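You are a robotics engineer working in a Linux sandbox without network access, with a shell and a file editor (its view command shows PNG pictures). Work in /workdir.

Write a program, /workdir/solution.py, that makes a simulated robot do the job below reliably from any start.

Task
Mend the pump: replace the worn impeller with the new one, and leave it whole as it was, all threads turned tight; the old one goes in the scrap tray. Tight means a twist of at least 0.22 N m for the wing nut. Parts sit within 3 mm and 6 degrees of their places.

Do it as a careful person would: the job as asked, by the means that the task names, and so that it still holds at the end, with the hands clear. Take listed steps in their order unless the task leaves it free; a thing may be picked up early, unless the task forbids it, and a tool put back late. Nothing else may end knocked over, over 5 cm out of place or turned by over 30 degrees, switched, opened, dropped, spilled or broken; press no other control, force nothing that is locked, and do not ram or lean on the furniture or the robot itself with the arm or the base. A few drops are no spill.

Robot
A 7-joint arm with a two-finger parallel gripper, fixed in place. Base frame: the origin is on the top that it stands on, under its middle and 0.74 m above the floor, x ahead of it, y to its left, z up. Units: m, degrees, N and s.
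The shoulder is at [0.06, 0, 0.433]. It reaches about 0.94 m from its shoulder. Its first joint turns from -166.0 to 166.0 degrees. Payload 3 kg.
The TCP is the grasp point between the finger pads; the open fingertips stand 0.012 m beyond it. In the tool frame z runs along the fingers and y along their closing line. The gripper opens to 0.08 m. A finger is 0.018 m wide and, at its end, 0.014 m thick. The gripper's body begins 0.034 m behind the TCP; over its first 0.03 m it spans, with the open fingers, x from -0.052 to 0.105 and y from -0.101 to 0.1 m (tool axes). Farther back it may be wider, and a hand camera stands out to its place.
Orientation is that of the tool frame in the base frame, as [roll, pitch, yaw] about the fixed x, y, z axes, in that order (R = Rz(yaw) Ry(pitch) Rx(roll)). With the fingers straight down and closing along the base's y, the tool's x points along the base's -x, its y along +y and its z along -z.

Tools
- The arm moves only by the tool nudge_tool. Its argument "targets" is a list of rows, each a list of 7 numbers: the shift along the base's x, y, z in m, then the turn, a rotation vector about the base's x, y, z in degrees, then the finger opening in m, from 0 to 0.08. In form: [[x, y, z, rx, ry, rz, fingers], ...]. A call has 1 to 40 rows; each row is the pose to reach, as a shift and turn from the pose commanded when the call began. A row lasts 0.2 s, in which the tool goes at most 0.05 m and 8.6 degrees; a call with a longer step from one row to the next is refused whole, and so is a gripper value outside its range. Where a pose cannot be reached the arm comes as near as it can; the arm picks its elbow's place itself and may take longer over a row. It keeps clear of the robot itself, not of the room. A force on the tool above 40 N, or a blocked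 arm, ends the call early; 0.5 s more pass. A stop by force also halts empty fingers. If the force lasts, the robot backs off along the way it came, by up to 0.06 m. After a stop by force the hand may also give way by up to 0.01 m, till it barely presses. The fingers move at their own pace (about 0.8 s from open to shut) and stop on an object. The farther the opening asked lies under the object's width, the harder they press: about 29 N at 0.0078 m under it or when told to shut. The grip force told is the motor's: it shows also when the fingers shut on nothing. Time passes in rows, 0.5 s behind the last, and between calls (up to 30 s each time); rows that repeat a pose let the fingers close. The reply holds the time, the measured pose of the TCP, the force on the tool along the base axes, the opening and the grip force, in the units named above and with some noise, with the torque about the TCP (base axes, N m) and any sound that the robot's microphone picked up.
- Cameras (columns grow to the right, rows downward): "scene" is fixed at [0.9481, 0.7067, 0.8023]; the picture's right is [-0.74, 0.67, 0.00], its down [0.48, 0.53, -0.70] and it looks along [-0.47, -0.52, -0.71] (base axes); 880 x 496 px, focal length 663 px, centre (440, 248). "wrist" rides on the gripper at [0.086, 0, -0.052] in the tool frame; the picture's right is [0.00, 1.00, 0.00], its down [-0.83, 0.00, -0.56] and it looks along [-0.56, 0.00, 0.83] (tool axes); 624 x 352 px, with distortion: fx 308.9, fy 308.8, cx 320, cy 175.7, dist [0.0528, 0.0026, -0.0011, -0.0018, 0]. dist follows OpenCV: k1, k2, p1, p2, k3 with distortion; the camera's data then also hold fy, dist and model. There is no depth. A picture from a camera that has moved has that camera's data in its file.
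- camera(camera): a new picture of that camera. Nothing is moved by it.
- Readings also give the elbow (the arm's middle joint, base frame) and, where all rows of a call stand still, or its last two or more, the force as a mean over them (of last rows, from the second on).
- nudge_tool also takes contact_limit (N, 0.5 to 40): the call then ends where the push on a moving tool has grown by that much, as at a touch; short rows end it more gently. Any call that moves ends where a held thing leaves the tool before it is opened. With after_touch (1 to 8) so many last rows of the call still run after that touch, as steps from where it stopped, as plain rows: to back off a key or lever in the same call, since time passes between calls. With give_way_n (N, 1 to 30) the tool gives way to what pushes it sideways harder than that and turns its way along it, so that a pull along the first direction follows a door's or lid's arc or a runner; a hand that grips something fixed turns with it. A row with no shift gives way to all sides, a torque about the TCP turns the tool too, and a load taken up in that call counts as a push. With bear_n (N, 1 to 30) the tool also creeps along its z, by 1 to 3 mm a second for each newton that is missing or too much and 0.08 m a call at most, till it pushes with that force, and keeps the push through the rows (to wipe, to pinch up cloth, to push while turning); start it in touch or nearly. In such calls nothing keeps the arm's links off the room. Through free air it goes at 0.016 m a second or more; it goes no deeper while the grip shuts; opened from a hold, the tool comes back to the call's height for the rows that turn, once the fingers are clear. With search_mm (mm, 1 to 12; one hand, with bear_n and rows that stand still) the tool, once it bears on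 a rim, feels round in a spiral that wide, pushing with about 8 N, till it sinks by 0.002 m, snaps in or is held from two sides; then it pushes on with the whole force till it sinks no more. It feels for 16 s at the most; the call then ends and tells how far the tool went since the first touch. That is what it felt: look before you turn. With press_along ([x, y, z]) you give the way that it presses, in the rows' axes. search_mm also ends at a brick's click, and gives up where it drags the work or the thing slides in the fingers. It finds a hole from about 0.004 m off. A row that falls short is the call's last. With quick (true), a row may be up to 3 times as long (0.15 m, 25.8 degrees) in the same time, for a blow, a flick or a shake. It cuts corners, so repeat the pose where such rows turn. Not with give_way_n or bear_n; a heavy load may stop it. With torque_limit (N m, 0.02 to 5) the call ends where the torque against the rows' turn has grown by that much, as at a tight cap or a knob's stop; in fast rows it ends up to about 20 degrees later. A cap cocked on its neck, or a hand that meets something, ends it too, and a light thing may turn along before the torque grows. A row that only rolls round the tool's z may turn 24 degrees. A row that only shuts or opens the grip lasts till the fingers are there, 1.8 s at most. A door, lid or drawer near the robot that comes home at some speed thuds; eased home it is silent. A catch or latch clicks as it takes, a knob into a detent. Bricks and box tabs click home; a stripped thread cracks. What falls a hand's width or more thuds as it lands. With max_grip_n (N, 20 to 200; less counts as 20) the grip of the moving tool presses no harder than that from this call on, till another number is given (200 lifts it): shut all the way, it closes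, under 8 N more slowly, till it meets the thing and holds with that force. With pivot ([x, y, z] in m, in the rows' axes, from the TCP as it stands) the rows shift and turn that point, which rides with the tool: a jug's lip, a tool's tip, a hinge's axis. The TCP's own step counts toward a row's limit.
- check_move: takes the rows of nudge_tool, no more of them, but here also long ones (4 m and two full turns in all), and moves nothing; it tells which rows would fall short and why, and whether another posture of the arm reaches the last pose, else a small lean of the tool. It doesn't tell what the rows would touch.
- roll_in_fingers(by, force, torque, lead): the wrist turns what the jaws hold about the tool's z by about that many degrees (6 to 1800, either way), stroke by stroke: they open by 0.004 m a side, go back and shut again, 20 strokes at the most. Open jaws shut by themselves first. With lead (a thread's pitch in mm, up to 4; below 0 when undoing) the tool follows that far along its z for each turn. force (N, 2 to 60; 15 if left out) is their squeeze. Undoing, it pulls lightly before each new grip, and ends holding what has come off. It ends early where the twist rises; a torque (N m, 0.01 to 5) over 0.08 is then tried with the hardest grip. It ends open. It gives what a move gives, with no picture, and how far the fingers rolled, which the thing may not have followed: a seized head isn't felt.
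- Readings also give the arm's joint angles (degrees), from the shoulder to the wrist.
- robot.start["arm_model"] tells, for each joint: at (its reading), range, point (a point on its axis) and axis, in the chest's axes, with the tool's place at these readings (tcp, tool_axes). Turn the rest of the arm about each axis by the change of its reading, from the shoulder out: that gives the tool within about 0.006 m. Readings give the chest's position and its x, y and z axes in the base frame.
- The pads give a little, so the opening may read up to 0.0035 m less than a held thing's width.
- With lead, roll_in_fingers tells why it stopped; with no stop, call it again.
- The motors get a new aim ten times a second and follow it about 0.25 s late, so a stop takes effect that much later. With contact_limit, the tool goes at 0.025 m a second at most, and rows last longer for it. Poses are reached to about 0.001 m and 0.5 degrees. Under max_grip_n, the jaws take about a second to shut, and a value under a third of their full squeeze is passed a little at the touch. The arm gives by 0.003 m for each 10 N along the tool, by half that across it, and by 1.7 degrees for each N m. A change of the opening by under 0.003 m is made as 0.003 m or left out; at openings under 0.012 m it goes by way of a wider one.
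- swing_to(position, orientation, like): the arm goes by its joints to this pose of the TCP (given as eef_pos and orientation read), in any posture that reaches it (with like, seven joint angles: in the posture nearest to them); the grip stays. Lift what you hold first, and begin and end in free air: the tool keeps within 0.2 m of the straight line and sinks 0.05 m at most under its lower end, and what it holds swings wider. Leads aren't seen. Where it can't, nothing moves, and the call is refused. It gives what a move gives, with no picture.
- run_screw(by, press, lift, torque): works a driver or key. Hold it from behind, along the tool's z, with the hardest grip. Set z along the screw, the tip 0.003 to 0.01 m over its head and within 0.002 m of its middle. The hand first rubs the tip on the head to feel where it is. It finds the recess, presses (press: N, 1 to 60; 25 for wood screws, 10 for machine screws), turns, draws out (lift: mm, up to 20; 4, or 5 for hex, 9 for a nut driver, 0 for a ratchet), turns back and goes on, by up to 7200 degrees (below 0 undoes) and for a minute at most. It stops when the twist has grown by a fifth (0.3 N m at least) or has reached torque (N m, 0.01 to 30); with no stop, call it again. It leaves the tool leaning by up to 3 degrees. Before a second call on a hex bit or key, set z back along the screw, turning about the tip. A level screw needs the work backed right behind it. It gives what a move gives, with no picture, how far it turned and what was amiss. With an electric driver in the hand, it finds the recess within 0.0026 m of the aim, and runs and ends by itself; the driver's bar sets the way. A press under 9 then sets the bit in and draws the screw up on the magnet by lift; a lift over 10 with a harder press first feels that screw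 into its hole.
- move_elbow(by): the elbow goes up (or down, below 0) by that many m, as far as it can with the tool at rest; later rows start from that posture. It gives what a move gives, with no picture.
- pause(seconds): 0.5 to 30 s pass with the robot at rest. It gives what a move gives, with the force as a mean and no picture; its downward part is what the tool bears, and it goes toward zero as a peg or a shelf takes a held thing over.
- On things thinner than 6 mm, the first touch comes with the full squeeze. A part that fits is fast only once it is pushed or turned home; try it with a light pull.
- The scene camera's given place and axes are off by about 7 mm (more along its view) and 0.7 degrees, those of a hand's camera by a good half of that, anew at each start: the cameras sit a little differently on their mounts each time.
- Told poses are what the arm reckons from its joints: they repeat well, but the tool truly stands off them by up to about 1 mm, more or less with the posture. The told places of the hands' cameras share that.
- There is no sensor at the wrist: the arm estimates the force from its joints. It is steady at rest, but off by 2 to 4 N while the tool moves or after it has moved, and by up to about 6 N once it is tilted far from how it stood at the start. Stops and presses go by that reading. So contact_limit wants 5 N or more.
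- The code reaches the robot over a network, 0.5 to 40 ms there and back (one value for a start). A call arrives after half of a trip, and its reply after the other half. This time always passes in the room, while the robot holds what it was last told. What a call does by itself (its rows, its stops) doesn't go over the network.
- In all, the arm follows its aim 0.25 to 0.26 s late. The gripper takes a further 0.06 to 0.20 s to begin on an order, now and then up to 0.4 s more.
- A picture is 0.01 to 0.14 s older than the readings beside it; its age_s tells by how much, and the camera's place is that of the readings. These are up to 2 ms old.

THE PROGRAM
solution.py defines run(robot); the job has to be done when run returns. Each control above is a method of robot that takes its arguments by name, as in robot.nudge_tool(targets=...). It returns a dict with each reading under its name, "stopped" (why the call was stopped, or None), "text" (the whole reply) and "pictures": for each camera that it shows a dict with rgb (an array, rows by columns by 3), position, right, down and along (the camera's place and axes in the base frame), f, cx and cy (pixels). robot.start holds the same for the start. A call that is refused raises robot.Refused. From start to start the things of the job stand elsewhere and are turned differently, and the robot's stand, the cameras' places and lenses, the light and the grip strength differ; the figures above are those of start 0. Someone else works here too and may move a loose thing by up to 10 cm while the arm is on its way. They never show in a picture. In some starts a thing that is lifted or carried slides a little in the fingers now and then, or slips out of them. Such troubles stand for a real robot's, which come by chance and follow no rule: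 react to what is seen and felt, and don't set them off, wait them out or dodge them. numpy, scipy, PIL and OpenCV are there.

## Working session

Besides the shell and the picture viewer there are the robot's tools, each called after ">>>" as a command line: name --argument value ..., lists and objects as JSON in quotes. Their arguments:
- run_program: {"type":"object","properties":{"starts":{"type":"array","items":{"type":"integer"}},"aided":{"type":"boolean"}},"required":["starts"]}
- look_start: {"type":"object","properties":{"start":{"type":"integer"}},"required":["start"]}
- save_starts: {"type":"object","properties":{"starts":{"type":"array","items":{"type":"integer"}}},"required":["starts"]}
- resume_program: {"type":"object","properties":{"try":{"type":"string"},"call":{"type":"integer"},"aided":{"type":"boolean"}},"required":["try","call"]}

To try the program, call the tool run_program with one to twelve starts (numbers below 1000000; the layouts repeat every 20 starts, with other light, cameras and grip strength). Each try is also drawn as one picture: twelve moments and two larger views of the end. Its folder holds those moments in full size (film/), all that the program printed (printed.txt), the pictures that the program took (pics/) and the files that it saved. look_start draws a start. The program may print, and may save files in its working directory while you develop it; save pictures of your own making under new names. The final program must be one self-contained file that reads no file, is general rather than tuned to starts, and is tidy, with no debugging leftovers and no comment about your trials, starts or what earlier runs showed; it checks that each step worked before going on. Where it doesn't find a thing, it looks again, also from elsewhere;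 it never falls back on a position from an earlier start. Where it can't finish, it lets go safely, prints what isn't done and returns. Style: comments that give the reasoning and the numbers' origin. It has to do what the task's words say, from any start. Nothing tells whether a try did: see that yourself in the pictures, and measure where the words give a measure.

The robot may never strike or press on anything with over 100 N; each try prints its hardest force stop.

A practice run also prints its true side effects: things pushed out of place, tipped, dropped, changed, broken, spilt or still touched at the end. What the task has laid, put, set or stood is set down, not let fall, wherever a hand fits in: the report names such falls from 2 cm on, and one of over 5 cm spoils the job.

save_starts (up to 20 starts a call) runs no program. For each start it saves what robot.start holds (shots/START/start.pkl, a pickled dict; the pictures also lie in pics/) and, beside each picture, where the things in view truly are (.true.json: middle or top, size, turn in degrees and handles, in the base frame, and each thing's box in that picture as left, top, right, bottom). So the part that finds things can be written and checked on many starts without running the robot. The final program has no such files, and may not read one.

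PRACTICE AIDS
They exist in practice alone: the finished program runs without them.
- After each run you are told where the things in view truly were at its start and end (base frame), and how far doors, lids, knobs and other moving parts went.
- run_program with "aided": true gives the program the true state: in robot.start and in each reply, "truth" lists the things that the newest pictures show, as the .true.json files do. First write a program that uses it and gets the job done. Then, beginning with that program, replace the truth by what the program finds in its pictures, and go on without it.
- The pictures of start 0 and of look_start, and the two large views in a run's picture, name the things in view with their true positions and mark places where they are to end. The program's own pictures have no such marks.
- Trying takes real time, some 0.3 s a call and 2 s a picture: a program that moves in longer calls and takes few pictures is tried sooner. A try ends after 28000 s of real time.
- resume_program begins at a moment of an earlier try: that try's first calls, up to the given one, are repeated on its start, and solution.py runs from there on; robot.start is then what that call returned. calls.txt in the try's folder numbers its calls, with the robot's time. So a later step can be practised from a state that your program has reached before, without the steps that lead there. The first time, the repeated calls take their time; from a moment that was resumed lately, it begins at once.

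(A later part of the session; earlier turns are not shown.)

```bash
cd /workdir/dev && wc -l *.py && cat p1_motion.py p2_room.py
```

```text
   91 base.py
   14 cam.py
   13 dbg.py
   56 hooks.py
   13 lg.py
   37 lib.py
   18 mont.py
  298 p1_motion.py
   61 p2_room.py
  229 p3_sight.py
   56 p4_parts.py
  229 p5_bench.py
  146 p6_hands.py
  294 p7_job.py
   18 pm.py
    6 x_survey.py
 1579 total
from functools import partial

import numpy as np
import cv2
from scipy.optimize import least_squares
from scipy.spatial.transform import Rotation as Rot

UP = np.array([0.0, 0.0, 1.0])


class Trouble(Exception):
    """A step did not work and cannot be put right."""


class Slipped(Trouble):
    """What the fingers held is gone."""


def wrap(angle, period=360.0):
    return (angle + period / 2) % period - period / 2


def heading(angle):
    return np.array([np.cos(np.radians(angle)), np.sin(np.radians(angle)), 0.0])


def angle_of(v):
    return float(np.degrees(np.arctan2(v[1], v[0])))


def spin(angle):
    return Rot.from_euler("z", angle, degrees=True).as_matrix()


def at_height(p, z):
    return np.array([p[0], p[1], z])


def flat_distance(p, q):
    return float(np.hypot(p[0] - q[0], p[1] - q[1]))


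class Pose:
    """A place p and axes R."""

    def __init__(self, p, R=np.eye(3)):
        self.p, self.R = np.array(p, float), np.array(R, float)

    def __call__(self, points):
        return np.asarray(points, float) @ self.R.T + self.p

    def __matmul__(self, other):
        return Pose(self(other.p), self.R @ other.R)

    def inverse(self):
        return Pose(-self.R.T @ self.p, self.R.T)

    def moved(self, shift=(0, 0, 0), turn=(0, 0, 0)):
        """Shifted, and turned about its own origin by a rotation vector in degrees."""
        return Pose(self.p + shift, Rot.from_rotvec(turn, degrees=True).as_matrix() @ self.R)

    @property
    def yaw(self):
        return angle_of(self.R[:, 0])

    @property
    def tilt(self):
        return float(np.degrees(np.arccos(np.clip(self.R[2, 2], -1, 1))))


# ---------------------------------------------------------------- the arm

SHOULDER = np.array([0.06, 0.0, 0.433])
CAMERA_IN_TOOL = np.array([0.086, 0.0, -0.052])
VIEW_IN_TOOL = np.array([-0.56, 0.0, 0.83])
FINGERTIP = 0.012          # the fingertips stand this far beyond the TCP
STIFFNESS = 3300.0         # N/m along the tool: it gives 0.003 m for each 10 N
TRAVEL_Z = 0.16            # what hangs 0.03 under the TCP still clears the nuts' top at 0.118


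def hand(p, yaw, lean=0.0):
    """Tool pose with the fingers down and the hand camera looking along the heading `yaw`.

    The jaws close across that heading. A lean tips the hand about the closing
    line toward the heading, which raises the camera."""
    return Pose(p, spin(yaw) @ Rot.from_euler("y", lean, degrees=True).as_matrix() @ np.diag([-1.0, 1.0, -1.0]))


def view(target, distance, yaw, lean=0.0):
    """Tool pose from which the hand camera looks at a point from this distance."""
    R = hand(target, yaw, lean).R
    return Pose(target - R @ (CAMERA_IN_TOOL + distance * VIEW_IN_TOOL), R)


def hand_yaw(pose):
    return angle_of(pose.R[:, 1]) - 90.0


def hand_lean(pose):
    return float(np.degrees(np.arctan2(pose.R[2, 0], -pose.R[2, 2])))


def bearing(p):
    return angle_of(np.asarray(p) - SHOULDER)


def wrist_turn(pose):
    """The hand's yaw against the arm's plane. The last joint allows -119 to 209, middle 45."""
    return wrap(hand_yaw(pose) - bearing(pose.p) - 45.0) + 45.0


class Kinematics:
    """The arm's chain, from robot.start["arm_model"]."""

    def __init__(self, start):
        model, chest = start["arm_model"], np.array(start["chest position"])
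        self.zero, self.range = np.array(model["at"]), np.array(model["range"])
        self.points = np.array(model["point"]) + chest
        self.axes = np.array(model["axis"]) / np.linalg.norm(model["axis"], axis=1)[:, None]
        self.tool = Pose(np.array(model["tcp"]) + chest, Rot.from_matrix(np.array(model["tool_axes"]).T).as_matrix())

    def forward(self, joints):
        turns = Rot.from_rotvec(self.axes * (joints - self.zero)[:, None], degrees=True).as_matrix()
        link, points, axes = Pose(np.zeros(3)), [], []
        for point, axis, R in zip(self.points, self.axes, turns):
            points.append(link(point))
            axes.append(link.R @ axis)
            link = link @ Pose(point - R @ point, R)
        return link @ self.tool, np.array(points), np.array(axes)

    def upright(self, pose):
        """Joint angles for a pose with the elbow up and the wrist unflipped, or None."""
        joints = np.array([bearing(pose.p), 30.0, 0.0, 130.0, 0.0, 20.0, -wrist_turn(pose)])
        weight = np.array([1, 1, 0.3, 1, 0.3, 1, 1])   # the two twisting joints move least
        for _ in range(40):
            tool, points, axes = self.forward(joints)
            error = np.r_[pose.p - tool.p, 0.3 * Rot.from_matrix(pose.R @ tool.R.T).as_rotvec()]
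            if np.linalg.norm(error) < 3e-4:
                inside = np.all((joints > self.range[:, 0] + 3) & (joints < self.range[:, 1] - 3))
                return joints if inside else None
            J = np.vstack([np.cross(axes, tool.p - points).T, 0.3 * axes.T]) * weight
            step = np.degrees(weight * (J.T @ np.linalg.solve(J @ J.T + 1e-5 * np.eye(6), error)))
            joints = joints + step * min(1.0, 15.0 / np.abs(step).max())
        return None

    def reaches(self, pose):
        """Under about -5 degrees at the sixth joint the arm takes to a flipped wrist, and can't reach out again."""
        joints = self.upright(pose)
        return joints is not None and joints[5] > -5 and joints[3] > 35


class Arm:
    """Moves of the tool, and its latest readings."""

    def __init__(self, robot):
        self.robot, self.reply = robot, robot.start
        self.kinematics = Kinematics(robot.start)
        self.opening = 0.08
        self.carrying = False

    @property
    def pose(self):
        return Pose(self.p, Rot.from_euler("xyz", self.reply["orientation"], degrees=True).as_matrix())

    @property
    def p(self):
        return np.array(self.reply["eef_pos"])

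    @property
    def yaw(self):
        return hand_yaw(self.pose)

    @property
    def width(self):
        return self.reply["width"]

    def call(self, tool, **arguments):
        self.reply = getattr(self.robot, tool)(**arguments)
        if self.carrying and self.reply["stopped"]:   # if it was for a loss, the jaws are still closing
            self.reply = dict(self.robot.pause(seconds=0.8), stopped=self.reply["stopped"])
        if self.carrying and self.width < 0.0015:
            self.carrying = False
            raise Slipped("the part slipped out of the fingers")
        return self.reply["stopped"]

    def send(self, rows, **options):
        return self.call("nudge_tool", targets=[[float(v) for v in row] for row in rows], **options)

    def shift(self, by=(0, 0, 0), turn=0.0, step=0.02, turn_step=8.0, rest=0, **options):
        """Shift, and roll about the vertical, from the commanded pose. Returns why it stopped, or None."""
        by = np.array(by, float)
        n = max(1, int(np.ceil(max(np.linalg.norm(by) / step, abs(turn) / turn_step) - 1e-9)))
        n = min(n, 40 - rest)
        rows = [[*(by * k / n), 0, 0, turn * k / n, self.opening] for k in range(1, n + 1)]
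        return self.send(rows + rows[-1:] * rest, **options)

    def roll(self, turn, pitch=0.0, step=23.0, **options):
        """Roll the upright tool, following a thread's pitch. Only a true roll is allowed such long rows."""
        try:
            return self.shift(UP * pitch * turn / 360, turn, turn_step=step, rest=1, **options)
        except self.robot.Refused:
            return self.shift(UP * pitch * turn / 360, turn, rest=1, **options)

    def jaws(self, opening):
        self.opening, self.carrying = opening, False
        self.shift(max_grip_n=200)

    def follow(self, path, rest=1, **options):
        """Go through these poses, which lie a row's step apart at most."""
        here = self.pose
        for first in range(0, len(path), 38):
            part = path[first:first + 38]
            rows = [[*(q.p - here.p), *Rot.from_matrix(q.R @ here.R.T).as_rotvec(degrees=True), self.opening]
                    for q in part]
            if self.send(rows + rows[-1:] * rest, **options):
                return self.reply["stopped"]
            here = part[-1]
        return None

    def line(self, goal, step=0.03, **options):
        """Straight to a pose by the shortest turn."""
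        here = self.pose
        shift, turn = goal.p - here.p, Rot.from_matrix(goal.R @ here.R.T).as_rotvec(degrees=True)
        n = max(1, int(np.ceil(max(np.linalg.norm(shift) / step, np.linalg.norm(turn) / 8.0))))
        return self.follow([here.moved(shift * k / n, turn * k / n) for k in range(1, n + 1)], **options)

    def miss(self, goal):
        here = self.pose
        return np.linalg.norm(goal.p - here.p), np.degrees(Rot.from_matrix(goal.R @ here.R.T).magnitude())

    def settle(self, goal):
        """Trim out what the joints' friction has left over, as the fits have about 1 mm of play."""
        for _ in range(3):
            distance, angle = self.miss(goal)
            if distance < 0.00045 and angle < 0.5:
                break
            self.line(goal)

    def rise(self, z):
        if self.p[2] < z - 0.004 and self.line(Pose(at_height(self.p, z), self.pose.R), rest=0):
            raise Trouble("the hand was stopped on its way up")

    def arc(self, goal, z):
        """Rows at the height z round the shoulder to above a pose. The hand turns as its last joint allows."""
        ends = [np.array([bearing(q.p), flat_distance(q.p, SHOULDER), max(z, q.p[2]), wrist_turn(q), hand_lean(q)])
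                for q in (self.pose, goal)]
        change = ends[1] - ends[0]
        length = np.linalg.norm([np.radians(change[0]) * max(ends[0][1], ends[1][1]), change[1], change[2]])
        n = max(1, int(np.ceil(max(length / 0.035, np.hypot(change[0] + change[3], change[4]) / 7.5))))
        return [hand(at_height(SHOULDER + r * heading(b), height), b + turn, lean)
                for b, r, height, turn, lean in ends[0] + np.outer(np.arange(1, n + 1) / n, change)]

    def travel(self, goal, z):
        """Up to the height z, across, and straight down to a pose in free air."""
        self.rise(z)
        for _ in range(2):
            path = self.arc(goal, z)
            stopped = self.follow(path, rest=0)
            # Near the base the elbow drifts sideways, and in the end that flips the wrist.
            if abs(self.reply["joint angles"][4]) > 35:
                self.call("move_elbow", by=0.2)
            if stopped or (self.miss(path[-1])[0] < 0.006 and self.miss(path[-1])[1] < 3):
                break
        if stopped or self.line(goal) or self.miss(goal)[0] > 0.006:
            raise Trouble("the arm did not get to its place")

    def feel_to(self, goal, step=0.003):
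        """Slowly to a pose. False where a touch ends the way; as the force reading jitters, it has to come twice."""
        for _ in range(4):
            before = self.p
            if not self.line(goal, step, contact_limit=7):
                return True
            if np.linalg.norm(self.p - before) < 0.0015:
                break
        return False

    def lower(self, z):
        """Straight down till the tool touches, to the height z at most. True if it touched."""
        return not self.feel_to(Pose(at_height(self.p, z), self.pose.R), 0.002)

    def press(self, force):
        """From a touch, push down with about this force till the tool sinks no more, and ease off."""
        give, sunk = force / STIFFNESS, force / STIFFNESS
        for _ in range(8):
            z = self.p[2]
            self.shift(-UP * sunk, step=0.002, rest=1)
            sunk = z - self.p[2]
            if sunk < 0.0005:
                break
        self.shift(UP * max(give - sunk, 0), rest=1)

    def twist(self, readings=6):
        """The torque about the vertical at rest. One reading scatters by 0.08 N m."""
        total = 0.0
        for _ in range(readings):
            self.call("pause", seconds=0.5)
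            total += self.reply["torque"][2]
        return total / readings


# ---------------------------------------------------------------- room for the hand

def block_points(x, y, z, gap=0.012):
    """Points on the skin of a box."""
    axes = [np.linspace(lo, hi, max(2, int(np.ceil((hi - lo) / gap)) + 1)) for lo, hi in (x, y, z)]
    grid = np.stack(np.meshgrid(*axes, indexing="ij"), -1)
    skin = np.ones(grid.shape[:3], bool)
    skin[1:-1, 1:-1, 1:-1] = False
    return grid[skin]


# The hand in tool axes. Its outer bounds are given; the split into boxes is read off the scene pictures.
HAND_POINTS = np.vstack([
    block_points((-0.022, 0.022), (-0.101, 0.101), (-0.060, -0.034)),         # body
    block_points((-0.032, 0.032), (-0.101, 0.101), (-0.105, -0.060)),
    block_points((-0.052, -0.022), (-0.020, 0.020), (-0.090, -0.034)),        # box on its back
    block_points((0.066, 0.107), (-0.018, 0.018), (-0.080, -0.034)),          # camera
    block_points((0.032, 0.085), (-0.010, 0.010), (-0.115, -0.070)),          # its stalk
    block_points((-0.050, 0.050), (-0.060, 0.060), (-0.200, -0.105), 0.025),  # wrist
    block_points((-0.065, 0.065), (-0.065, 0.065), (-0.340, -0.200), 0.035)])


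def finger_points(opening):
    """A finger is 0.018 wide, 0.014 thick at its end and about twice that at its root."""
    return np.array([[x, side * (opening / 2 + share * thick), z]
                     for z, thick in ((0.012, 0.014), (0.002, 0.014), (-0.010, 0.017), (-0.022, 0.023), (-0.034, 0.028))
                     for side in (-1, 1) for share in (0, 0.5, 1) for x in (-0.009, 0, 0.009)])


def box(pose, x, y, z):
    """Distance function of a box with these bounds in the axes of a pose."""
    bounds, back = np.array([x, y, z]), pose.inverse()

    def distance(points):
        beyond = np.abs(back(points) - bounds.mean(1)) - (bounds[:, 1] - bounds[:, 0]) / 2
        return np.linalg.norm(np.maximum(beyond, 0), axis=-1) + np.minimum(beyond.max(-1), 0)
    return distance


def column(foot, radius, top):
    """Distance function of an upright cylinder."""
    def distance(points):
        beyond = np.stack([np.hypot(points[..., 0] - foot[0], points[..., 1] - foot[1]) - radius,
                           points[..., 2] - top], -1)
        return np.linalg.norm(np.maximum(beyond, 0), axis=-1) + np.minimum(beyond.max(-1), 0)
    return distance


def clearance(points, obstacles):
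    return min(float(distance(points).min()) for distance in obstacles)


# The plate that the robot is bolted to, measured in the scene pictures.
STAND = box(Pose(np.zeros(3)), (-0.21, 0.145), (-0.14, 0.22), (0.0, 0.105))


def room(pose, opening, obstacles):
    """The gap between the hand at this pose and the nearest obstacle."""
    return clearance(pose(np.vstack([HAND_POINTS, finger_points(opening)])), obstacles)
```

```bash
cd /workdir/dev && cat p3_sight.py p4_parts.py
```

```text
# ---------------------------------------------------------------- seeing

class Picture:
    """A picture with its camera. Colours are kept as log ratios, which shade doesn't change."""

    def __init__(self, data, mount=None, white=None):
        self.rgb = data["rgb"]
        self.told = Pose(data["position"], Rot.from_matrix(np.c_[data["right"], data["down"], data["along"]]).as_matrix())
        self.camera = self.told @ mount if mount else self.told
        self.lens = np.array([[data["f"], 0, data["cx"]], [0, data.get("fy", data["f"]), data["cy"]], [0, 0, 1.0]])
        self.dist = np.array(data.get("dist", np.zeros(5)), float)
        self.size = np.array(self.rgb.shape[1::-1])
        # The offset keeps the grain in deep shadow from looking like colour.
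        logs = np.log(cv2.GaussianBlur(self.rgb.astype(np.float32), (0, 0), 0.7) + 4)
        self.logs, ratios = logs, logs[..., ::2] - logs[..., 1:2]
        self.white = self.grey_of(ratios) if white is None else white
        self.red, self.blue = np.moveaxis(ratios - self.white, -1, 0)

    @staticmethod
    def grey_of(ratios):
        """The colour cast: the commonest colour near neutral, which is the bench's."""
        ratios, grey = ratios[::4, ::4].reshape(-1, 2), np.zeros(2, np.float32)
        for reach in (0.35, 0.2, 0.12, 0.08):
            near = np.linalg.norm(ratios - grey, axis=1) < reach
            grey = np.median(ratios[near], axis=0) if near.any() else grey
        return grey

    def project(self, points, camera=None):
        camera = camera or self.camera
        local = (np.asarray(points, float) - camera.p) @ camera.R
        depth = np.maximum(local[..., 2], 0.01)
        x, y = local[..., 0] / depth, local[..., 1] / depth
        k1, k2, p1, p2, k3 = self.dist
        r2 = np.minimum(x * x + y * y, 4.0)
        radial = 1 + r2 * (k1 + r2 * (k2 + r2 * k3))
        x, y = x * radial + 2 * p1 * x * y + p2 * (r2 + 2 * x * x), y * radial + p1 * (r2 + 2 * y * y) + 2 * p2 * x * y
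        return np.stack([x, y], -1) * np.diag(self.lens)[:2] + self.lens[:2, 2]

    def rays(self, pixels):
        flat = cv2.undistortPoints(np.asarray(pixels, float).reshape(-1, 1, 2), self.lens, self.dist)[:, 0]
        return np.c_[flat, np.ones(len(flat))] @ self.camera.R.T

    def on_level(self, pixel, z):
        ray = self.rays(pixel)[0]
        return self.camera.p + ray * (z - self.camera.p[2]) / ray[2]

    def shows(self, pixels, margin=2):
        return np.all((pixels >= margin) & (pixels < self.size - margin), axis=-1)


def sample(image, pixels):
    pixels = pixels.astype(np.float32)
    return cv2.remap(image, pixels[..., 0], pixels[..., 1], cv2.INTER_LINEAR, borderMode=cv2.BORDER_REPLICATE)


def drum(radius, bottom, top, x=0.0, sides=24):
    ring = np.array([radius * heading(360.0 * k / sides) + [x, 0, 0] for k in range(sides)])
    return np.vstack([ring + UP * bottom, ring + UP * top])


def plate(corners, thickness):
    """An upright plate with these (x, z) corners."""
    return np.array([[x, side * thickness / 2, z] for x, z in corners for side in (-1, 1)])


def star(count, *pieces):
    return [piece @ spin(360.0 * k / count).T for k in range(count) for piece in pieces]


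class Shape:
    """A thing's outside as convex pieces about the middle of its foot, and its colour.

    `hue` weighs the red and blue log ratios so that grey gives 0 and the thing about 1 or more."""

    def __init__(self, name, pieces, period, hue):
        self.name, self.pieces, self.period, self.hue = name, pieces, period, hue
        self.corners = np.vstack(pieces)
        self.radius, self.height = np.hypot(*self.corners[:, :2].T).max(), self.corners[:, 2].max()

    def likeness(self, picture):
        return np.clip(self.hue[0] * picture.red + self.hue[1] * picture.blue, 0, 1.2)

    def hulls(self, picture, pose):
        """Each piece's outline in the picture, as corners of the shape and as pixels."""
        for piece in self.pieces:
            pixels = picture.project(pose(piece))
            order = cv2.convexHull(pixels.astype(np.float32), returnPoints=False)[:, 0]
            yield piece[order], pixels[order]

    def outline(self, picture, pose):
        """Points of the shape along its outline, 2 pixels apart, and the outward directions there."""
        points, pixels, normals, owner, walls = [], [], [], [], []
        for k, (corners, hull) in enumerate(self.hulls(picture, pose)):
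            sides = np.roll(hull, -1, 0) - hull
            length = np.linalg.norm(sides, axis=1) + 1e-9
            outward = np.c_[sides[:, 1], -sides[:, 0]] / length[:, None]
            way = np.r_[0, np.cumsum(length)]
            stops = np.arange(0, way[-1], max(2.0, way[-1] / 300))
            side = np.searchsorted(way, stops, "right") - 1
            share = ((stops - way[side]) / length[side])[:, None]
            points.append(corners[side] + share * (np.roll(corners, -1, 0) - corners)[side])
            pixels.append(hull[side] + share * sides[side])
            normals.append(outward[side])
            owner.append(np.full(len(side), k))
            walls.append((outward, np.sum(outward * hull, 1)))
        points, pixels, normals, owner = map(np.concatenate, (points, pixels, normals, owner))
        free = picture.shows(pixels, 4)
        for k, (outward, offset) in enumerate(walls):
            free &= (owner == k) | (((pixels + 2 * normals) @ outward.T - offset).max(1) > 1.0)
        return points[free], normals[free]

    def edges(self, picture, pose, reach):
        """Outline points, their directions, the pixels where the colour ends, and the share that has such an end."""
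        points, normals = self.outline(picture, pose)
        if len(points) < 8:
            return points[:0], normals[:0], normals[:0], 0.0
        pixels = picture.project(pose(points))
        along = np.arange(-reach - 2, reach + 2.1, 0.25)
        profile = sample(self.likeness(picture), pixels[:, None] + along[:, None] * normals[:, None])
        total = np.cumsum(profile, axis=1) - profile / 2
        inside, outside = (total[:, 8:-8] - total[:, :-16]) / 8, (total[:, 16:] - total[:, 8:-8]) / 8
        at, rows = np.argmax(inside - outside, axis=1), np.arange(len(points))
        good = ((inside - outside)[rows, at] > 0.2) & (at > 0) & (at < inside.shape[1] - 1)
        found = pixels + along[at + 8, None] * normals
        return points[good], normals[good], found[good], good.mean()

    def slide(self, picture, likeness, pose, reach):
        """Slide the shape's silhouette over the picture by up to `reach` m. Returns the best match and its pose."""
        hulls = [hull for _, hull in self.hulls(picture, pose)]
        middle = pose(UP * self.height / 2)
        scale = picture.lens[0, 0] / np.linalg.norm(middle - picture.camera.p)
        rim, window = int(3 + 0.2 * self.radius * scale), int(2 + reach * scale)
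        low = np.floor(np.vstack(hulls).min(0)).astype(int) - rim
        size = np.ceil(np.vstack(hulls).max(0)).astype(int) + rim - low
        if size.max() > picture.size[0]:
            return 0.0, pose
        silhouette = np.zeros(size[::-1], np.uint8)
        for hull in hulls:
            cv2.fillConvexPoly(silhouette, np.round((hull - low) * 16).astype(np.int32), 255, cv2.LINE_AA, 4)
        silhouette = cv2.GaussianBlur(silhouette.astype(np.float32) / 255, (0, 0), 1.0)
        silhouette -= silhouette.mean()
        patch = cv2.warpAffine(likeness, np.c_[np.eye(2), window - low], tuple(size + 2 * window))
        # Correlation, with a floor under the spread so that faint stains don't count.
        mean, square = (cv2.blur(image, tuple(size), anchor=(0, 0))[:2 * window + 1, :2 * window + 1]
                        for image in (patch, patch * patch))
        spread = np.sqrt(np.maximum(square - mean * mean, 0) + 0.05 * silhouette.var())
        match = cv2.matchTemplate(patch, silhouette, cv2.TM_CCORR) / (silhouette.size * silhouette.std() * spread)
        _, score, _, at = cv2.minMaxLoc(match)
        moved = picture.on_level(picture.project(middle) + np.array(at) - window, middle[2])
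        return score, pose.moved(moved - middle)

    def search(self, picture, near, reach, z=0.0):
        """Where the shape may stand at the height z within `reach` of a place: (match, pose), best first."""
        likeness, cell = self.likeness(picture), max(self.radius, 0.03)
        steps = np.arange(-np.ceil(reach / cell - 0.5), np.ceil(reach / cell - 0.5) + 1) * cell
        places = np.array([[near[0] + x, near[1] + y, z] for x in steps for y in steps if np.hypot(x, y) < reach + cell])
        spots = np.array([[x, y, self.height / 2] for x in np.linspace(-cell, cell, 15) for y in np.linspace(-cell, cell, 15)])
        pixels = picture.project(places[:, None] + spots * [0.6, 0.6, 1])
        coloured = ((sample(likeness, pixels) > 0.5) & picture.shows(pixels)).sum(1) >= 4
        yaws = np.arange(0, self.period, np.clip(0.25 / self.radius, 6, 15)) if self.period else [0.0]
        found = []
        for place in places[coloured]:
            score, pose = max((self.slide(picture, likeness, Pose(place, spin(yaw)), 0.7 * cell) for yaw in yaws),
                              key=lambda hit: hit[0])
            if score > 0.4 and flat_distance(pose.p, near) < reach:
                found.append((score, pose))
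        best = []
        for score, pose in sorted(found, key=lambda hit: -hit[0]):
            if all(flat_distance(pose.p, other.p) > self.radius for _, other in best):
                best.append((score, pose))
        return best

    def fit(self, pictures, pose, play=(0.02, 0.02, 0, 0, 0, 30)):
        """Lay the outline on the colour's edges. `play` tells how far each of the three shifts (m) and
        turns (degrees) may be off. Returns the pose and the share of the outline that is borne out."""
        play = np.array(play, float) * [1, 1, 1, 1, 1, self.period > 0]
        start, x, free = pose, np.zeros(np.count_nonzero(play)), np.diag(play)[:, play > 0]

        def posed(x):
            return start.moved(*np.split(free @ x, 2))

        for reach in (6, 4, 2, 2):
            seen = [(picture, self.edges(picture, posed(x), reach)) for picture in pictures]
            x = least_squares(lambda x: np.concatenate([misses(q, posed(x), e) for q, e in seen] + [x]),
                              x, loss="cauchy", f_scale=reach / 4, max_nfev=8).x
        return posed(x), float(np.mean([edges[3] for _, edges in seen]))

    def turned(self, pictures, pose):
        """The pose turned about its axis so that the outline crosses the most contrast, of whatever colour."""
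        def contrast(picture, pose):
            points, normals = self.outline(picture, pose)
            pixels = picture.project(pose(points))[:, None] + np.arange(-2, 2.1)[:, None] * normals[:, None]
            profile = sample(picture.logs, pixels) if len(points) else np.zeros((1, 5, 3))
            return np.minimum(np.linalg.norm(profile[:, 2:] - profile[:, :-2], axis=-1).max(1), 0.5).mean()

        poses = [pose.moved(turn=UP * turn) for turn in np.arange(-self.period / 2, self.period / 2, 2.0)]
        return max(poses, key=lambda pose: sum(contrast(picture, pose) for picture in pictures))


def misses(picture, pose, edges, camera=None):
    """How many pixels the outline lies off the edges that were found for it."""
    points, normals, found, _ = edges
    return np.sum((picture.project(pose(points), camera) - found) * normals, axis=1)


def calibrate(pictures, shape, pose):
    """Where the hand camera truly sits, and where the shape stands, from views of it from several sides.

    The camera's told place is off by some millimetres, most of all along its view, and half a degree."""
    play = np.array([0.003, 0.003, 0.006, 0.4, 0.4, 0.4, 0.01, 0.01, 3.0])

    def unpack(x):
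        x = x * play
        return Pose(np.zeros(3)).moved(x[:3], x[3:6]), pose.moved([x[6], x[7], 0], [0, 0, x[8]])

    def errors(x):
        mount, placed = unpack(x)
        return np.concatenate([misses(q, placed, edges, q.told @ mount) for q, edges in seen] + [x])

    x = np.zeros(9)
    for reach in (14, 8, 4, 2, 2):
        mount, placed = unpack(x)
        for picture in pictures:
            picture.camera = picture.told @ mount
        seen = [(picture, shape.edges(picture, placed, reach)) for picture in pictures]
        x = least_squares(errors, x, loss="cauchy", f_scale=reach / 4, max_nfev=10).x
    return (*unpack(x), min(edges[3] for _, edges in seen))


# ---------------------------------------------------------------- the parts

STUD_CIRCLE = 0.056
YOKE = Shape("yoke", star(3, plate([(0, 0), (0, 0.007), (STUD_CIRCLE, 0), (STUD_CIRCLE, 0.007)], 0.0158),
                          drum(0.0103, 0, 0.007, STUD_CIRCLE)) + [drum(0.0117, 0, 0.0235)], 120, (1.8, 1.8))
CUP = Shape("cup", [np.vstack([drum(0.029, 0, 0.030, sides=48), drum(0.027, 0, 0.032, sides=48)])], 0, (0.7, -1.2))
IMPELLER = Shape("new impeller", star(6, plate([(0, 0), (0, 0.02), (0.021, 0), (0.021, 0.02)], 0.003),
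                                      drum(0.0023, 0, 0.02, 0.0207, 8)) + [drum(0.0126, 0, 0.02)], 60, (-1.0, 1.2))
NUT = Shape("wing nut", star(2, plate([(0.006, 0), (0.0137, 0.005), (0.017, 0.0123), (0.0154, 0.018), (0.0105, 0.0175),
                                       (0.006, 0.0085)], 0.0028)) + [drum(0.0076, 0, 0.0086)], 180, (0.0, -1.5))
TRAY = Shape("tray", [np.vstack([drum(0.012, 0, 0.03, sides=12) + [x, y, 0] for x in (-0.063, 0.063) for y in (-0.043, 0.043)])],
             180, (-0.8, -1.3))
BOARD = Shape("board", [np.array([[x, y, z] for x in (-0.1, 0.1) for y in (-0.07, 0.07) for z in (0, 0.015)])], 180, (1.5, -1.5))
STUD_ANGLES = (30.0, 150.0, 270.0)
# Heights over the bench at which the parts' feet stand on the pump.
CUP_SEAT, IMPELLER_SEAT, YOKE_SEAT, NUT_SEAT = 0.060, 0.066, 0.093, 0.100
TRAY_FLOOR = 0.004


class Part:
    """A thing of the job, how the jaws take it, and where it is.

    They hold it `width` apart, come round it `opening` apart with the TCP `grip_z` over its foot,
    and hold it true when the hand's yaw against its own is one of `yaws`."""

    def __init__(self, name, shape, width=None, opening=None, grip_z=None, yaws=()):
        self.name, self.shape = name, shape
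        self.width, self.opening, self.grip_z, self.yaws = width, opening, grip_z, yaws
        self.pose = None      # of its foot, where it stood last
        self.seat = None      # the same on the pump
        self.in_hand = None   # the same in tool axes, while it is held

    def grip(self, yaw, lean=0.0):
        return hand(self.pose.p + UP * self.grip_z, yaw, lean)

    def solids(self):
        p, shape = self.pose.p, self.shape
        if shape is TRAY:
            return [box(self.pose @ Pose(np.zeros(3), spin(angle)), (half - 0.004, half), (-across, across), (0, 0.03))
                    for angle, half, across in ((0, 0.075, 0.055), (90, 0.055, 0.075), (180, 0.075, 0.055), (270, 0.055, 0.075))]
        if shape is YOKE:
            return [box(self.pose @ Pose(np.zeros(3), spin(angle)), (0, shape.radius), (-0.01, 0.01), (0, 0.008))
                    for angle in (0, 120, 240)] + [column(p, 0.012, p[2] + shape.height)]
        return [column(p, shape.radius, p[2] + shape.height)]


def wing_nut(name):
    """Held by two flats of its eight-sided hub, with the fingertips 0.002 over its foot."""
    return Part(name, NUT, 0.0141, 0.042, 0.014, (-22.5, 22.5, 157.5, 202.5))


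def impeller(name):
    """Held on two vanes a side."""
    return Part(name, IMPELLER, 0.0449, 0.06, 0.017, range(30, 360, 60))
```

```bash
cd /workdir/dev && cat p5_bench.py p6_hands.py
```

```text
# ---------------------------------------------------------------- the bench

BENCH_EDGE = 0.165   # the board is screwed down with its middle this far from the bench's front edge


def stereo_points(first, second):
    """Points in space from two pictures that were taken a few centimetres apart."""
    greys = []
    for picture in (first, second):   # local contrast only, as the hand's shadow moves with it
        grey = np.log(cv2.cvtColor(picture.rgb, cv2.COLOR_RGB2GRAY).astype(np.float32) + 10)
        greys.append(np.clip(128 + 200 * (grey - cv2.GaussianBlur(grey, (0, 0), 12)), 0, 255).astype(np.uint8))
    here = cv2.goodFeaturesToTrack(greys[0], 800, 0.02, 5)
    if here is None:
        return np.zeros((0, 3))
    guess = second.project([first.on_level(pixel, 0.07) for pixel in here]).astype(np.float32).reshape(here.shape)
    there, tracked, _ = cv2.calcOpticalFlowPyrLK(greys[0], greys[1], here, guess, winSize=(13, 13), maxLevel=2,
                                                 flags=cv2.OPTFLOW_USE_INITIAL_FLOW)
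    a, b, base = first.rays(here), second.rays(there), second.camera.p - first.camera.p
    across = np.cross(a, b)
    depth = np.sum(np.cross(base, b) * across, 1) / (np.sum(across * across, 1) + 1e-12)
    points = first.camera.p + depth[:, None] * a
    met = np.linalg.norm(second.project(points) - there[:, 0], axis=1) < 0.7
    return points[met & (depth > 0.08) & (tracked[:, 0] > 0)]


def leaning_face(points):
    """The placard among points in space: a pose on its foot line with z up its face and y out of it,
    and the stretch of x that was seen. None if no leaning plane holds enough of them."""
    if len(points) < 25:
        return None
    trios = points[np.random.default_rng(0).integers(len(points), size=(600, 3))]
    normals = np.cross(trios[:, 1] - trios[:, 0], trios[:, 2] - trios[:, 0])
    normals /= np.linalg.norm(normals, axis=1)[:, None] + 1e-12
    near = np.abs(normals @ points.T - np.sum(normals * trios[:, 0], 1)[:, None]) < 0.006
    face = points[near[np.argmax(near.sum(1) * (np.abs(np.abs(normals[:, 2]) - 0.45) < 0.3))]]
    for _ in range(3):
        if len(face) < 20:
            return None
        middle = face.mean(0)
        out = np.linalg.svd(face - middle, full_matrices=False)[2][2]
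        face = points[np.abs((points - middle) @ out) < 0.007]
    out *= np.sign(out[2])
    along = np.cross(out, UP) / np.hypot(out[0], out[1])
    up = np.cross(along, out)
    pose = Pose(middle - up * middle[2] / up[2], np.c_[along, out, up])
    return pose, np.percentile(pose.inverse()(face)[:, 0], [1, 99])


class Bench:
    """What stands where, kept up to date by looking, and the hand's ways between those things."""

    def __init__(self, arm):
        self.arm = arm
        self.mount = self.white = None
        self.pump = None        # pose under the shaft, x along the hose barbs, with a stud at -y
        self.clamped = True     # whether the yoke and the nuts have to be reckoned with
        self.furniture = [STAND]
        self.lying = []         # the loose things that lie on the bench
        self.tray = Part("scrap tray", TRAY)

    def picture(self):
        return Picture(self.arm.robot.camera(camera="wrist")["pictures"]["wrist"], self.mount, self.white)

    def scene(self):
        return Picture(self.arm.robot.camera(camera="scene")["pictures"]["scene"])

    # -- room

    def obstacles(self, without=None):
        return self.fixtures() + [solid for part in self.lying if part is not without for solid in part.solids()]

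    def fixtures(self):
        things = [*self.furniture,
                  box(self.pump, (-0.1, 0.1), (-0.07, 0.07), (0, 0.016)),        # board
                  box(self.pump, (-0.052, 0.052), (-0.052, 0.052), (0, 0.026)),  # foot
                  box(self.pump, (-0.087, 0.087), (-0.011, 0.011), (0, 0.046)),  # hose barbs
                  column(self.pump.p, 0.03, 0.118 if self.clamped else 0.093)]
        for angle in STUD_ANGLES:
            spoke = self.pump @ Pose(np.zeros(3), spin(angle))
            stud = spoke([STUD_CIRCLE, 0, 0])
            things += [box(spoke, (-0.04, -0.01), (-0.055, 0.055), (0, 0.061)),   # a side of the flange
                       column(stud, 0.013, 0.061), column(stud, 0.008, 0.094), column(stud, 0.004, 0.112)]
            if self.clamped:
                things += [box(spoke, (0, STUD_CIRCLE), (-0.008, 0.008), (0, 0.101)), column(stud, 0.018, 0.119)]
        return things

    def go(self, goal, low=TRAVEL_Z):
        """To a pose in free air, across at the lowest height from `low` on that leaves the hand room."""
        obstacles = self.obstacles()
        for z in (low, TRAVEL_Z, 0.21, 0.26, 0.31):
            if z >= low and min(room(q, self.arm.opening, obstacles) for q in self.arm.arc(goal, z)[::-2]) > 0.012:
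                break
        self.arm.travel(goal, z)

    def look_from_above(self, place, turn=0.0):
        """A picture from over the placard's top, as nearly straight down as the arm reaches; else None."""
        for lean in (34, 20, 0, -10):
            pose = view(at_height(place, 0), 0.42 / np.cos(np.radians(34 - lean)), bearing(place) + turn, lean)
            if self.arm.kinematics.reaches(pose):
                self.arm.travel(pose, 0.33)
                return self.picture()
        return None

    # -- the first look round

    def pump_in(self, picture, near, reach):
        """The red yoke on its wooden board. Either alone has look-alikes in the room and on the placard."""
        wood, best = BOARD.likeness(picture), (1.15, None)
        for score, yoke in YOKE.search(picture, near, reach, YOKE_SEAT)[:4]:
            for angle in STUD_ANGLES:
                pose = Pose(at_height(yoke.p, 0), spin(yoke.yaw - angle))
                total = score + BOARD.slide(picture, wood, pose, 0.01)[0]
                if total > best[0]:
                    best = (total, pose)
        return best[1]

    def find_pump(self, scene):
        pump = self.pump_in(scene, SHOULDER, 0.75)
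        start = bearing(self.arm.p)
        ring = [SHOULDER + 0.38 * heading(b) for b in sorted(range(-100, 101, 40), key=lambda b: abs(b - start))]
        for place in ([pump.p] if pump else []) + ring:
            picture = self.look_from_above(place)
            pump = picture and self.pump_in(picture, place, 0.3)
            if pump:
                self.white = picture.white
                return pump
        raise Trouble("the pump is not to be seen")

    def survey(self):
        """Find the pump and the placard, and calibrate the hand camera on the yoke. Returns the close views."""
        self.pump = self.find_pump(Picture(self.arm.robot.start["pictures"]["scene"]))
        out = bearing(self.pump.p)
        # Two stereo pairs from above. The way between them also shows how the camera is rolled.
        above = []
        for side in (-0.08, -0.05, 0.05, 0.08):
            self.arm.travel(view(self.pump.p + side * heading(out + 90), 0.42, out, 34), 0.3)
            above.append(self.picture())
        yoke, _ = YOKE.fit(above, self.pump @ Pose(UP * YOKE_SEAT, spin(STUD_ANGLES[0])))
        # Views from several sides tell the camera's offset from the yoke's.
        close = []
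        for turn, lean, further in ((-60, 0, 0.0), (0, 30, 0.0), (60, 0, 0.0), (100, 0, 0.08), (150, 0, 0.0)):
            self.arm.travel(view(yoke.p + further * heading(out), 0.17, out + turn, lean), 0.17)
            close.append(self.picture())
        self.mount, yoke, share = calibrate(above + close, YOKE, yoke)
        if share < 0.4:
            raise Trouble("the views of the yoke don't agree")
        self.pump = Pose(at_height(yoke.p, 0), spin(yoke.yaw - STUD_ANGLES[0]))

        points = np.vstack([stereo_points(*above[:2]), stereo_points(*above[2:])])
        apart = np.linalg.norm(points[:, :2] - self.pump.p[:2], axis=1) > 0.12
        face = leaning_face(points[apart & (points[:, 2] > 0.012) & (points[:, 2] < 0.25)])
        if face:
            # It is an A3 sheet, 0.42 by 0.297, which may go on past either end of what was seen.
            pose, (low, high) = face
            self.furniture.append(box(pose, (min(low, high - 0.42), max(high, low + 0.42)), (-0.25, 0.003), (-0.2, 0.3)))
        return above, close

    # -- keeping track of loose things

    def on_bench(self, p):
        """Whether a place is on the bench's free top, not on the board or among the furniture."""
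        x, y, _ = self.pump.inverse()(p)
        return (abs(x) > 0.1 or abs(y) > 0.07) and y < BENCH_EDGE and clearance(p + UP * 0.005, self.furniture) > 0

    def sighted(self, part, picture, near, reach):
        """Whether the picture shows the part within `reach` of a place. If so, its pose is brought up to date."""
        shape = part.shape
        others = [other.pose.p for other in self.lying if other is not part and other.shape is shape]

        def candidates():
            if part.pose is not None:
                yield shape.slide(picture, shape.likeness(picture), part.pose, 0.004)
            yield from shape.search(picture, near, reach)

        for score, pose in candidates():
            if score > 0.6 and self.on_bench(pose.p) and all(flat_distance(pose.p, p) > 0.012 for p in others):
                pose, share = shape.fit([picture], pose)
                if share > 0.5:
                    if part.pose is not None and shape.period:   # of the turns that look alike, the least
                        turn = pose.yaw - part.pose.yaw
                        pose = pose.moved(turn=UP * (wrap(turn, shape.period) - turn))
                    part.pose = pose
                    return True
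        return False

    def recheck(self, picture):
        """Someone else works here too: follow the things in this picture that have been moved."""
        for part in self.lying:
            if picture.shows(picture.project(part.pose(part.shape.corners))).all():
                self.sighted(part, picture, part.pose.p, 0.12)

    def locate(self, part, near, pictures=()):
        """Find a part anywhere on the bench: in these pictures, else by looking from ever more places."""
        if not any(self.sighted(part, picture, near, 0.45) for picture in pictures):
            round_pump = [self.pump([x, y, 0]) for x, y in ((0.2, 0), (-0.18, 0), (0, -0.15), (0, 0.12), (0.35, 0),
                                                            (-0.2, 0.12), (-0.2, -0.15), (0.2, -0.2))]
            for place, turn in [(near, 0), (near, 90)] + [(p, turn) for turn in (0, 90) for p in round_pump]:
                picture = self.look_from_above(place, turn)
                if picture and self.sighted(part, picture, place, 0.3):
                    break
            else:
                if not self.sighted(part, self.scene(), near, 0.45):
                    raise Trouble(f"the {part.name} is not to be seen")
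        if part not in self.lying:
            self.lying.append(part)

    def free_spot(self, part, waiting=()):
        """An open place on the bench where the upright hand reaches. Larger parts that wait choose first."""
        grid = np.array([[x, y, 0] for x in np.arange(-0.15, 0.4, 0.005) for y in np.arange(-0.17, BENCH_EDGE, 0.005)])
        reach = np.linalg.norm((self.pump(grid) - SHOULDER)[:, :2], axis=1)
        grid, reach = (values[(reach > 0.42) & (reach < 0.73)] for values in (grid, reach))
        spots = self.pump(grid)
        things = self.fixtures() + [box(self.tray.pose, (-0.075, 0.075), (-0.055, 0.055), (0, 0.03))] + [
            column(other.pose.p, other.shape.radius, 0.03) for other in self.lying if other not in (part, self.tray)]
        free = np.min([distance(spots + UP * 0.003) for distance in things] + [BENCH_EDGE - 0.01 - grid[:, 1]], axis=0)
        # The hand's body, 0.06 up, wants 0.11 all round in order to turn; and a part should stay in reach if moved.
        overhead = np.min([distance(spots + UP * 0.06) for distance in self.fixtures()], axis=0)
        comfort = 0.15 * np.minimum(overhead, 0.11) - 0.03 * np.maximum(reach - 0.63, 0)
        for chooser in sorted([part, *waiting], key=lambda q: -q.shape.radius):
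            gap = free - chooser.shape.radius
            for_fingers = max(chooser.opening / 2 + 0.018 - chooser.shape.radius, 0.008)
            best = np.argmax(np.minimum(gap, for_fingers) + 0.02 * np.minimum(gap, 0.04) + comfort)
            if chooser is part:
                if gap[best] < 0.003:
                    raise Trouble(f"there is no room for the {part.name} on the bench")
                return spots[best]
            free = np.minimum(free, np.linalg.norm(spots - spots[best], axis=1) - chooser.shape.radius)


# ---------------------------------------------------------------- picking up and setting down

HOVER = 0.05   # over a grip pose; from there the hand camera has the part in the middle of its picture


class Hands:
    """Takes parts from the bench and sets them down on it."""

    def __init__(self, arm, bench):
        self.arm, self.bench = arm, bench
        self.reaches = arm.kinematics.reaches

    def close_on(self, part):
        """Shut the jaws. True if they hold the part as they should."""
        self.arm.jaws(0.0)
        part.in_hand = self.arm.pose.inverse() @ part.pose
        part.in_hand.p[1] = 0   # they draw it to their middle
        return abs(self.arm.width - part.width) < 0.0025

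    def let_go(self, part, opening=None):
        """Open the jaws, note where the part stands, and draw the fingers off it."""
        part.pose, part.in_hand = self.arm.pose @ part.in_hand, None
        self.arm.jaws(opening or part.opening)
        self.arm.rise(self.arm.p[2] + HOVER)

    def true_grip(self, part, obstacles, blocked):
        """The upright grip on the part's flats that has room and is nearest to the wrist's present turn, or None."""
        grips = [part.grip(part.pose.yaw + yaw) for yaw in part.yaws]
        rated = [(min(room(q, part.opening, obstacles), 0.015), q) for q in grips if not blocked(q)]
        rated.sort(key=lambda hit: 1e-6 * abs(wrist_turn(hit[1]) - wrist_turn(self.arm.pose)) - hit[0])
        return next((q for gap, q in rated if gap > 0.004 and self.reaches(q)), None)

    def any_grip(self, part, obstacles, blocked):
        """For a part in a corner or out of the upright hand's reach: the roomiest grip at any yaw, leaning,
        or with the wide open jaws off centre. Returns it with its opening."""
        rated, aside = [], 0.036 - max(part.width / 2, min(part.shape.radius, 0.023))
        for yaw in range(0, 360, 10):
            for lean in (0, 12, -12, 24, -24, 36, 46):
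                for side in (0, aside, -aside):
                    # As high as still gives the pads half of the part's side.
                    grip = part.grip(yaw, lean).moved(side * heading(yaw + 90) + UP * min(0.2 * part.width, 0.006))
                    opening = 0.08 if side else part.opening
                    if not blocked(grip):
                        gap = min(room(grip, opening, obstacles), 0.02)
                        rated.append((gap - 5e-5 * abs(lean) - 0.1 * abs(side), grip, opening))
        for gap, grip, opening in sorted(rated, key=lambda hit: -hit[0]):
            if gap > -0.008 and self.reaches(grip) and self.reaches(grip.moved(UP * HOVER)):
                return grip, opening
        raise Trouble(f"the hand has no room to take the {part.name}")

    def watch(self, part, pose):
        """A picture from this pose if the part is still where it was. Otherwise it is looked for, and None."""
        before = part.pose
        self.bench.go(pose, pose.p[2])
        picture = self.bench.picture()
        self.bench.recheck(picture)
        if not self.bench.sighted(part, picture, before.p, 0.12):
            self.bench.locate(part, before.p)
        elif flat_distance(before.p, part.pose.p) < 0.006 and abs(wrap(before.yaw - part.pose.yaw)) < 10:
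            return picture
        return None

    def counter_view(self, grip, obstacles):
        """A hand pose over the same place, turned as far round as can be: the two views' errors cancel."""
        poses = [hand(grip.p + UP * height, hand_yaw(grip) + turn)
                 for turn in (180, 150, -150, 120, -120, 90, -90) for height in (HOVER, 0.09, 0.14)]
        return next((q for q in poses if room(q, 0.08, obstacles) > 0.012 and self.reaches(q)), poses[2])

    def take(self, part):
        """Lift a part from the bench, held true. One that can't be held so is first moved to a free place."""
        arm, bench, misses_so_far = self.arm, self.bench, []

        def blocked(grip):
            return any(np.linalg.norm(grip.p - q.p) < 0.005 and np.abs(grip.R - q.R).max() < 0.25 for q in misses_so_far)

        for _ in range(12):
            obstacles = bench.obstacles(without=part)
            grip, opening = self.true_grip(part, obstacles, blocked), part.opening
            exact = grip is not None
            if not exact:
                grip, opening = self.any_grip(part, obstacles, blocked)
            on_part = part.pose.inverse() @ grip if exact else Pose(grip.p - part.pose.p, grip.R)
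            arm.jaws(0.08)   # the fingers stand out of the picture's way
            pictures = []
            for pose in ([self.counter_view(grip, obstacles)] if exact else []) + [grip.moved(UP * HOVER)]:
                pictures.append(self.watch(part, pose))
                if pictures[-1] is None:
                    break
            if pictures[-1] is None:
                continue
            pose, _ = part.shape.fit(pictures, part.pose, (0.02, 0.02, 0.002 * exact, 0, 0, 30))
            part.pose = Pose(at_height(pose.p, part.pose.p[2]), pose.R)
            grip = part.pose @ on_part if exact else on_part.moved(part.pose.p)
            arm.jaws(opening)
            if not arm.feel_to(grip) and arm.miss(grip)[0] > 0.003:
                misses_so_far.append(grip)
            else:
                arm.settle(grip)
                held = self.close_on(part)
                if held or (not exact and 0.8 * part.width < arm.width < 2.1 * part.shape.radius):
                    bench.lying.remove(part)
                    arm.carrying = True
                    if exact:
                        return
                    self.park(part)
                    continue
                part.in_hand = None
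                misses_so_far.append(grip)
                arm.jaws(opening)
            arm.rise(grip.p[2] + HOVER)
        raise Trouble(f"the {part.name} could not be taken from the bench")

    def set_down(self, part, grip):
        """From over this hand pose, lower the part till it stands, and let go. False if it meets no ground there."""
        arm = self.arm
        arm.line(grip.moved(UP * 0.018))
        # It may have slid down in the fingers by some millimetres; a higher touch is on some other thing.
        if not arm.lower(grip.p[2] - 0.007) or arm.p[2] > grip.p[2] + 0.011:
            return False
        self.let_go(part)
        return True

    def park(self, part, waiting=()):
        """Set the held part down at a free place on the bench, with the hand leaning as it does."""
        arm, bench = self.arm, self.bench
        lean, height = hand_lean(arm.pose), -(arm.pose.R @ part.in_hand.p)[2]
        for _ in range(5):
            spot = bench.free_spot(part, waiting)
            grips = [hand(spot + UP * height, bearing(spot) + turn, lean) for turn in range(-90, 200, 15)]
            obstacles = bench.obstacles()
            grips.sort(key=lambda q: 1e-6 * abs(wrist_turn(q) - wrist_turn(arm.pose)) - min(room(q, part.opening, obstacles), 0.015))
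            grip = next((q for q in grips if self.reaches(q)), None)
            if grip is None:
                break
            bench.go(Pose(at_height(grip.p, TRAVEL_Z), grip.R))
            bench.recheck(bench.picture())
            if flat_distance(bench.free_spot(part, waiting), spot) > 0.03 and clearance(spot + UP * 0.003, bench.obstacles()) < part.shape.radius + 0.008:
                continue
            if self.set_down(part, grip):
                part.pose = Pose(at_height(part.pose.p, 0), spin(part.pose.yaw))
                bench.lying.append(part)
                return
            bench.furniture.append(column(spot, 0.02, 0.03))
        raise Trouble(f"the {part.name} could not be set down")
```

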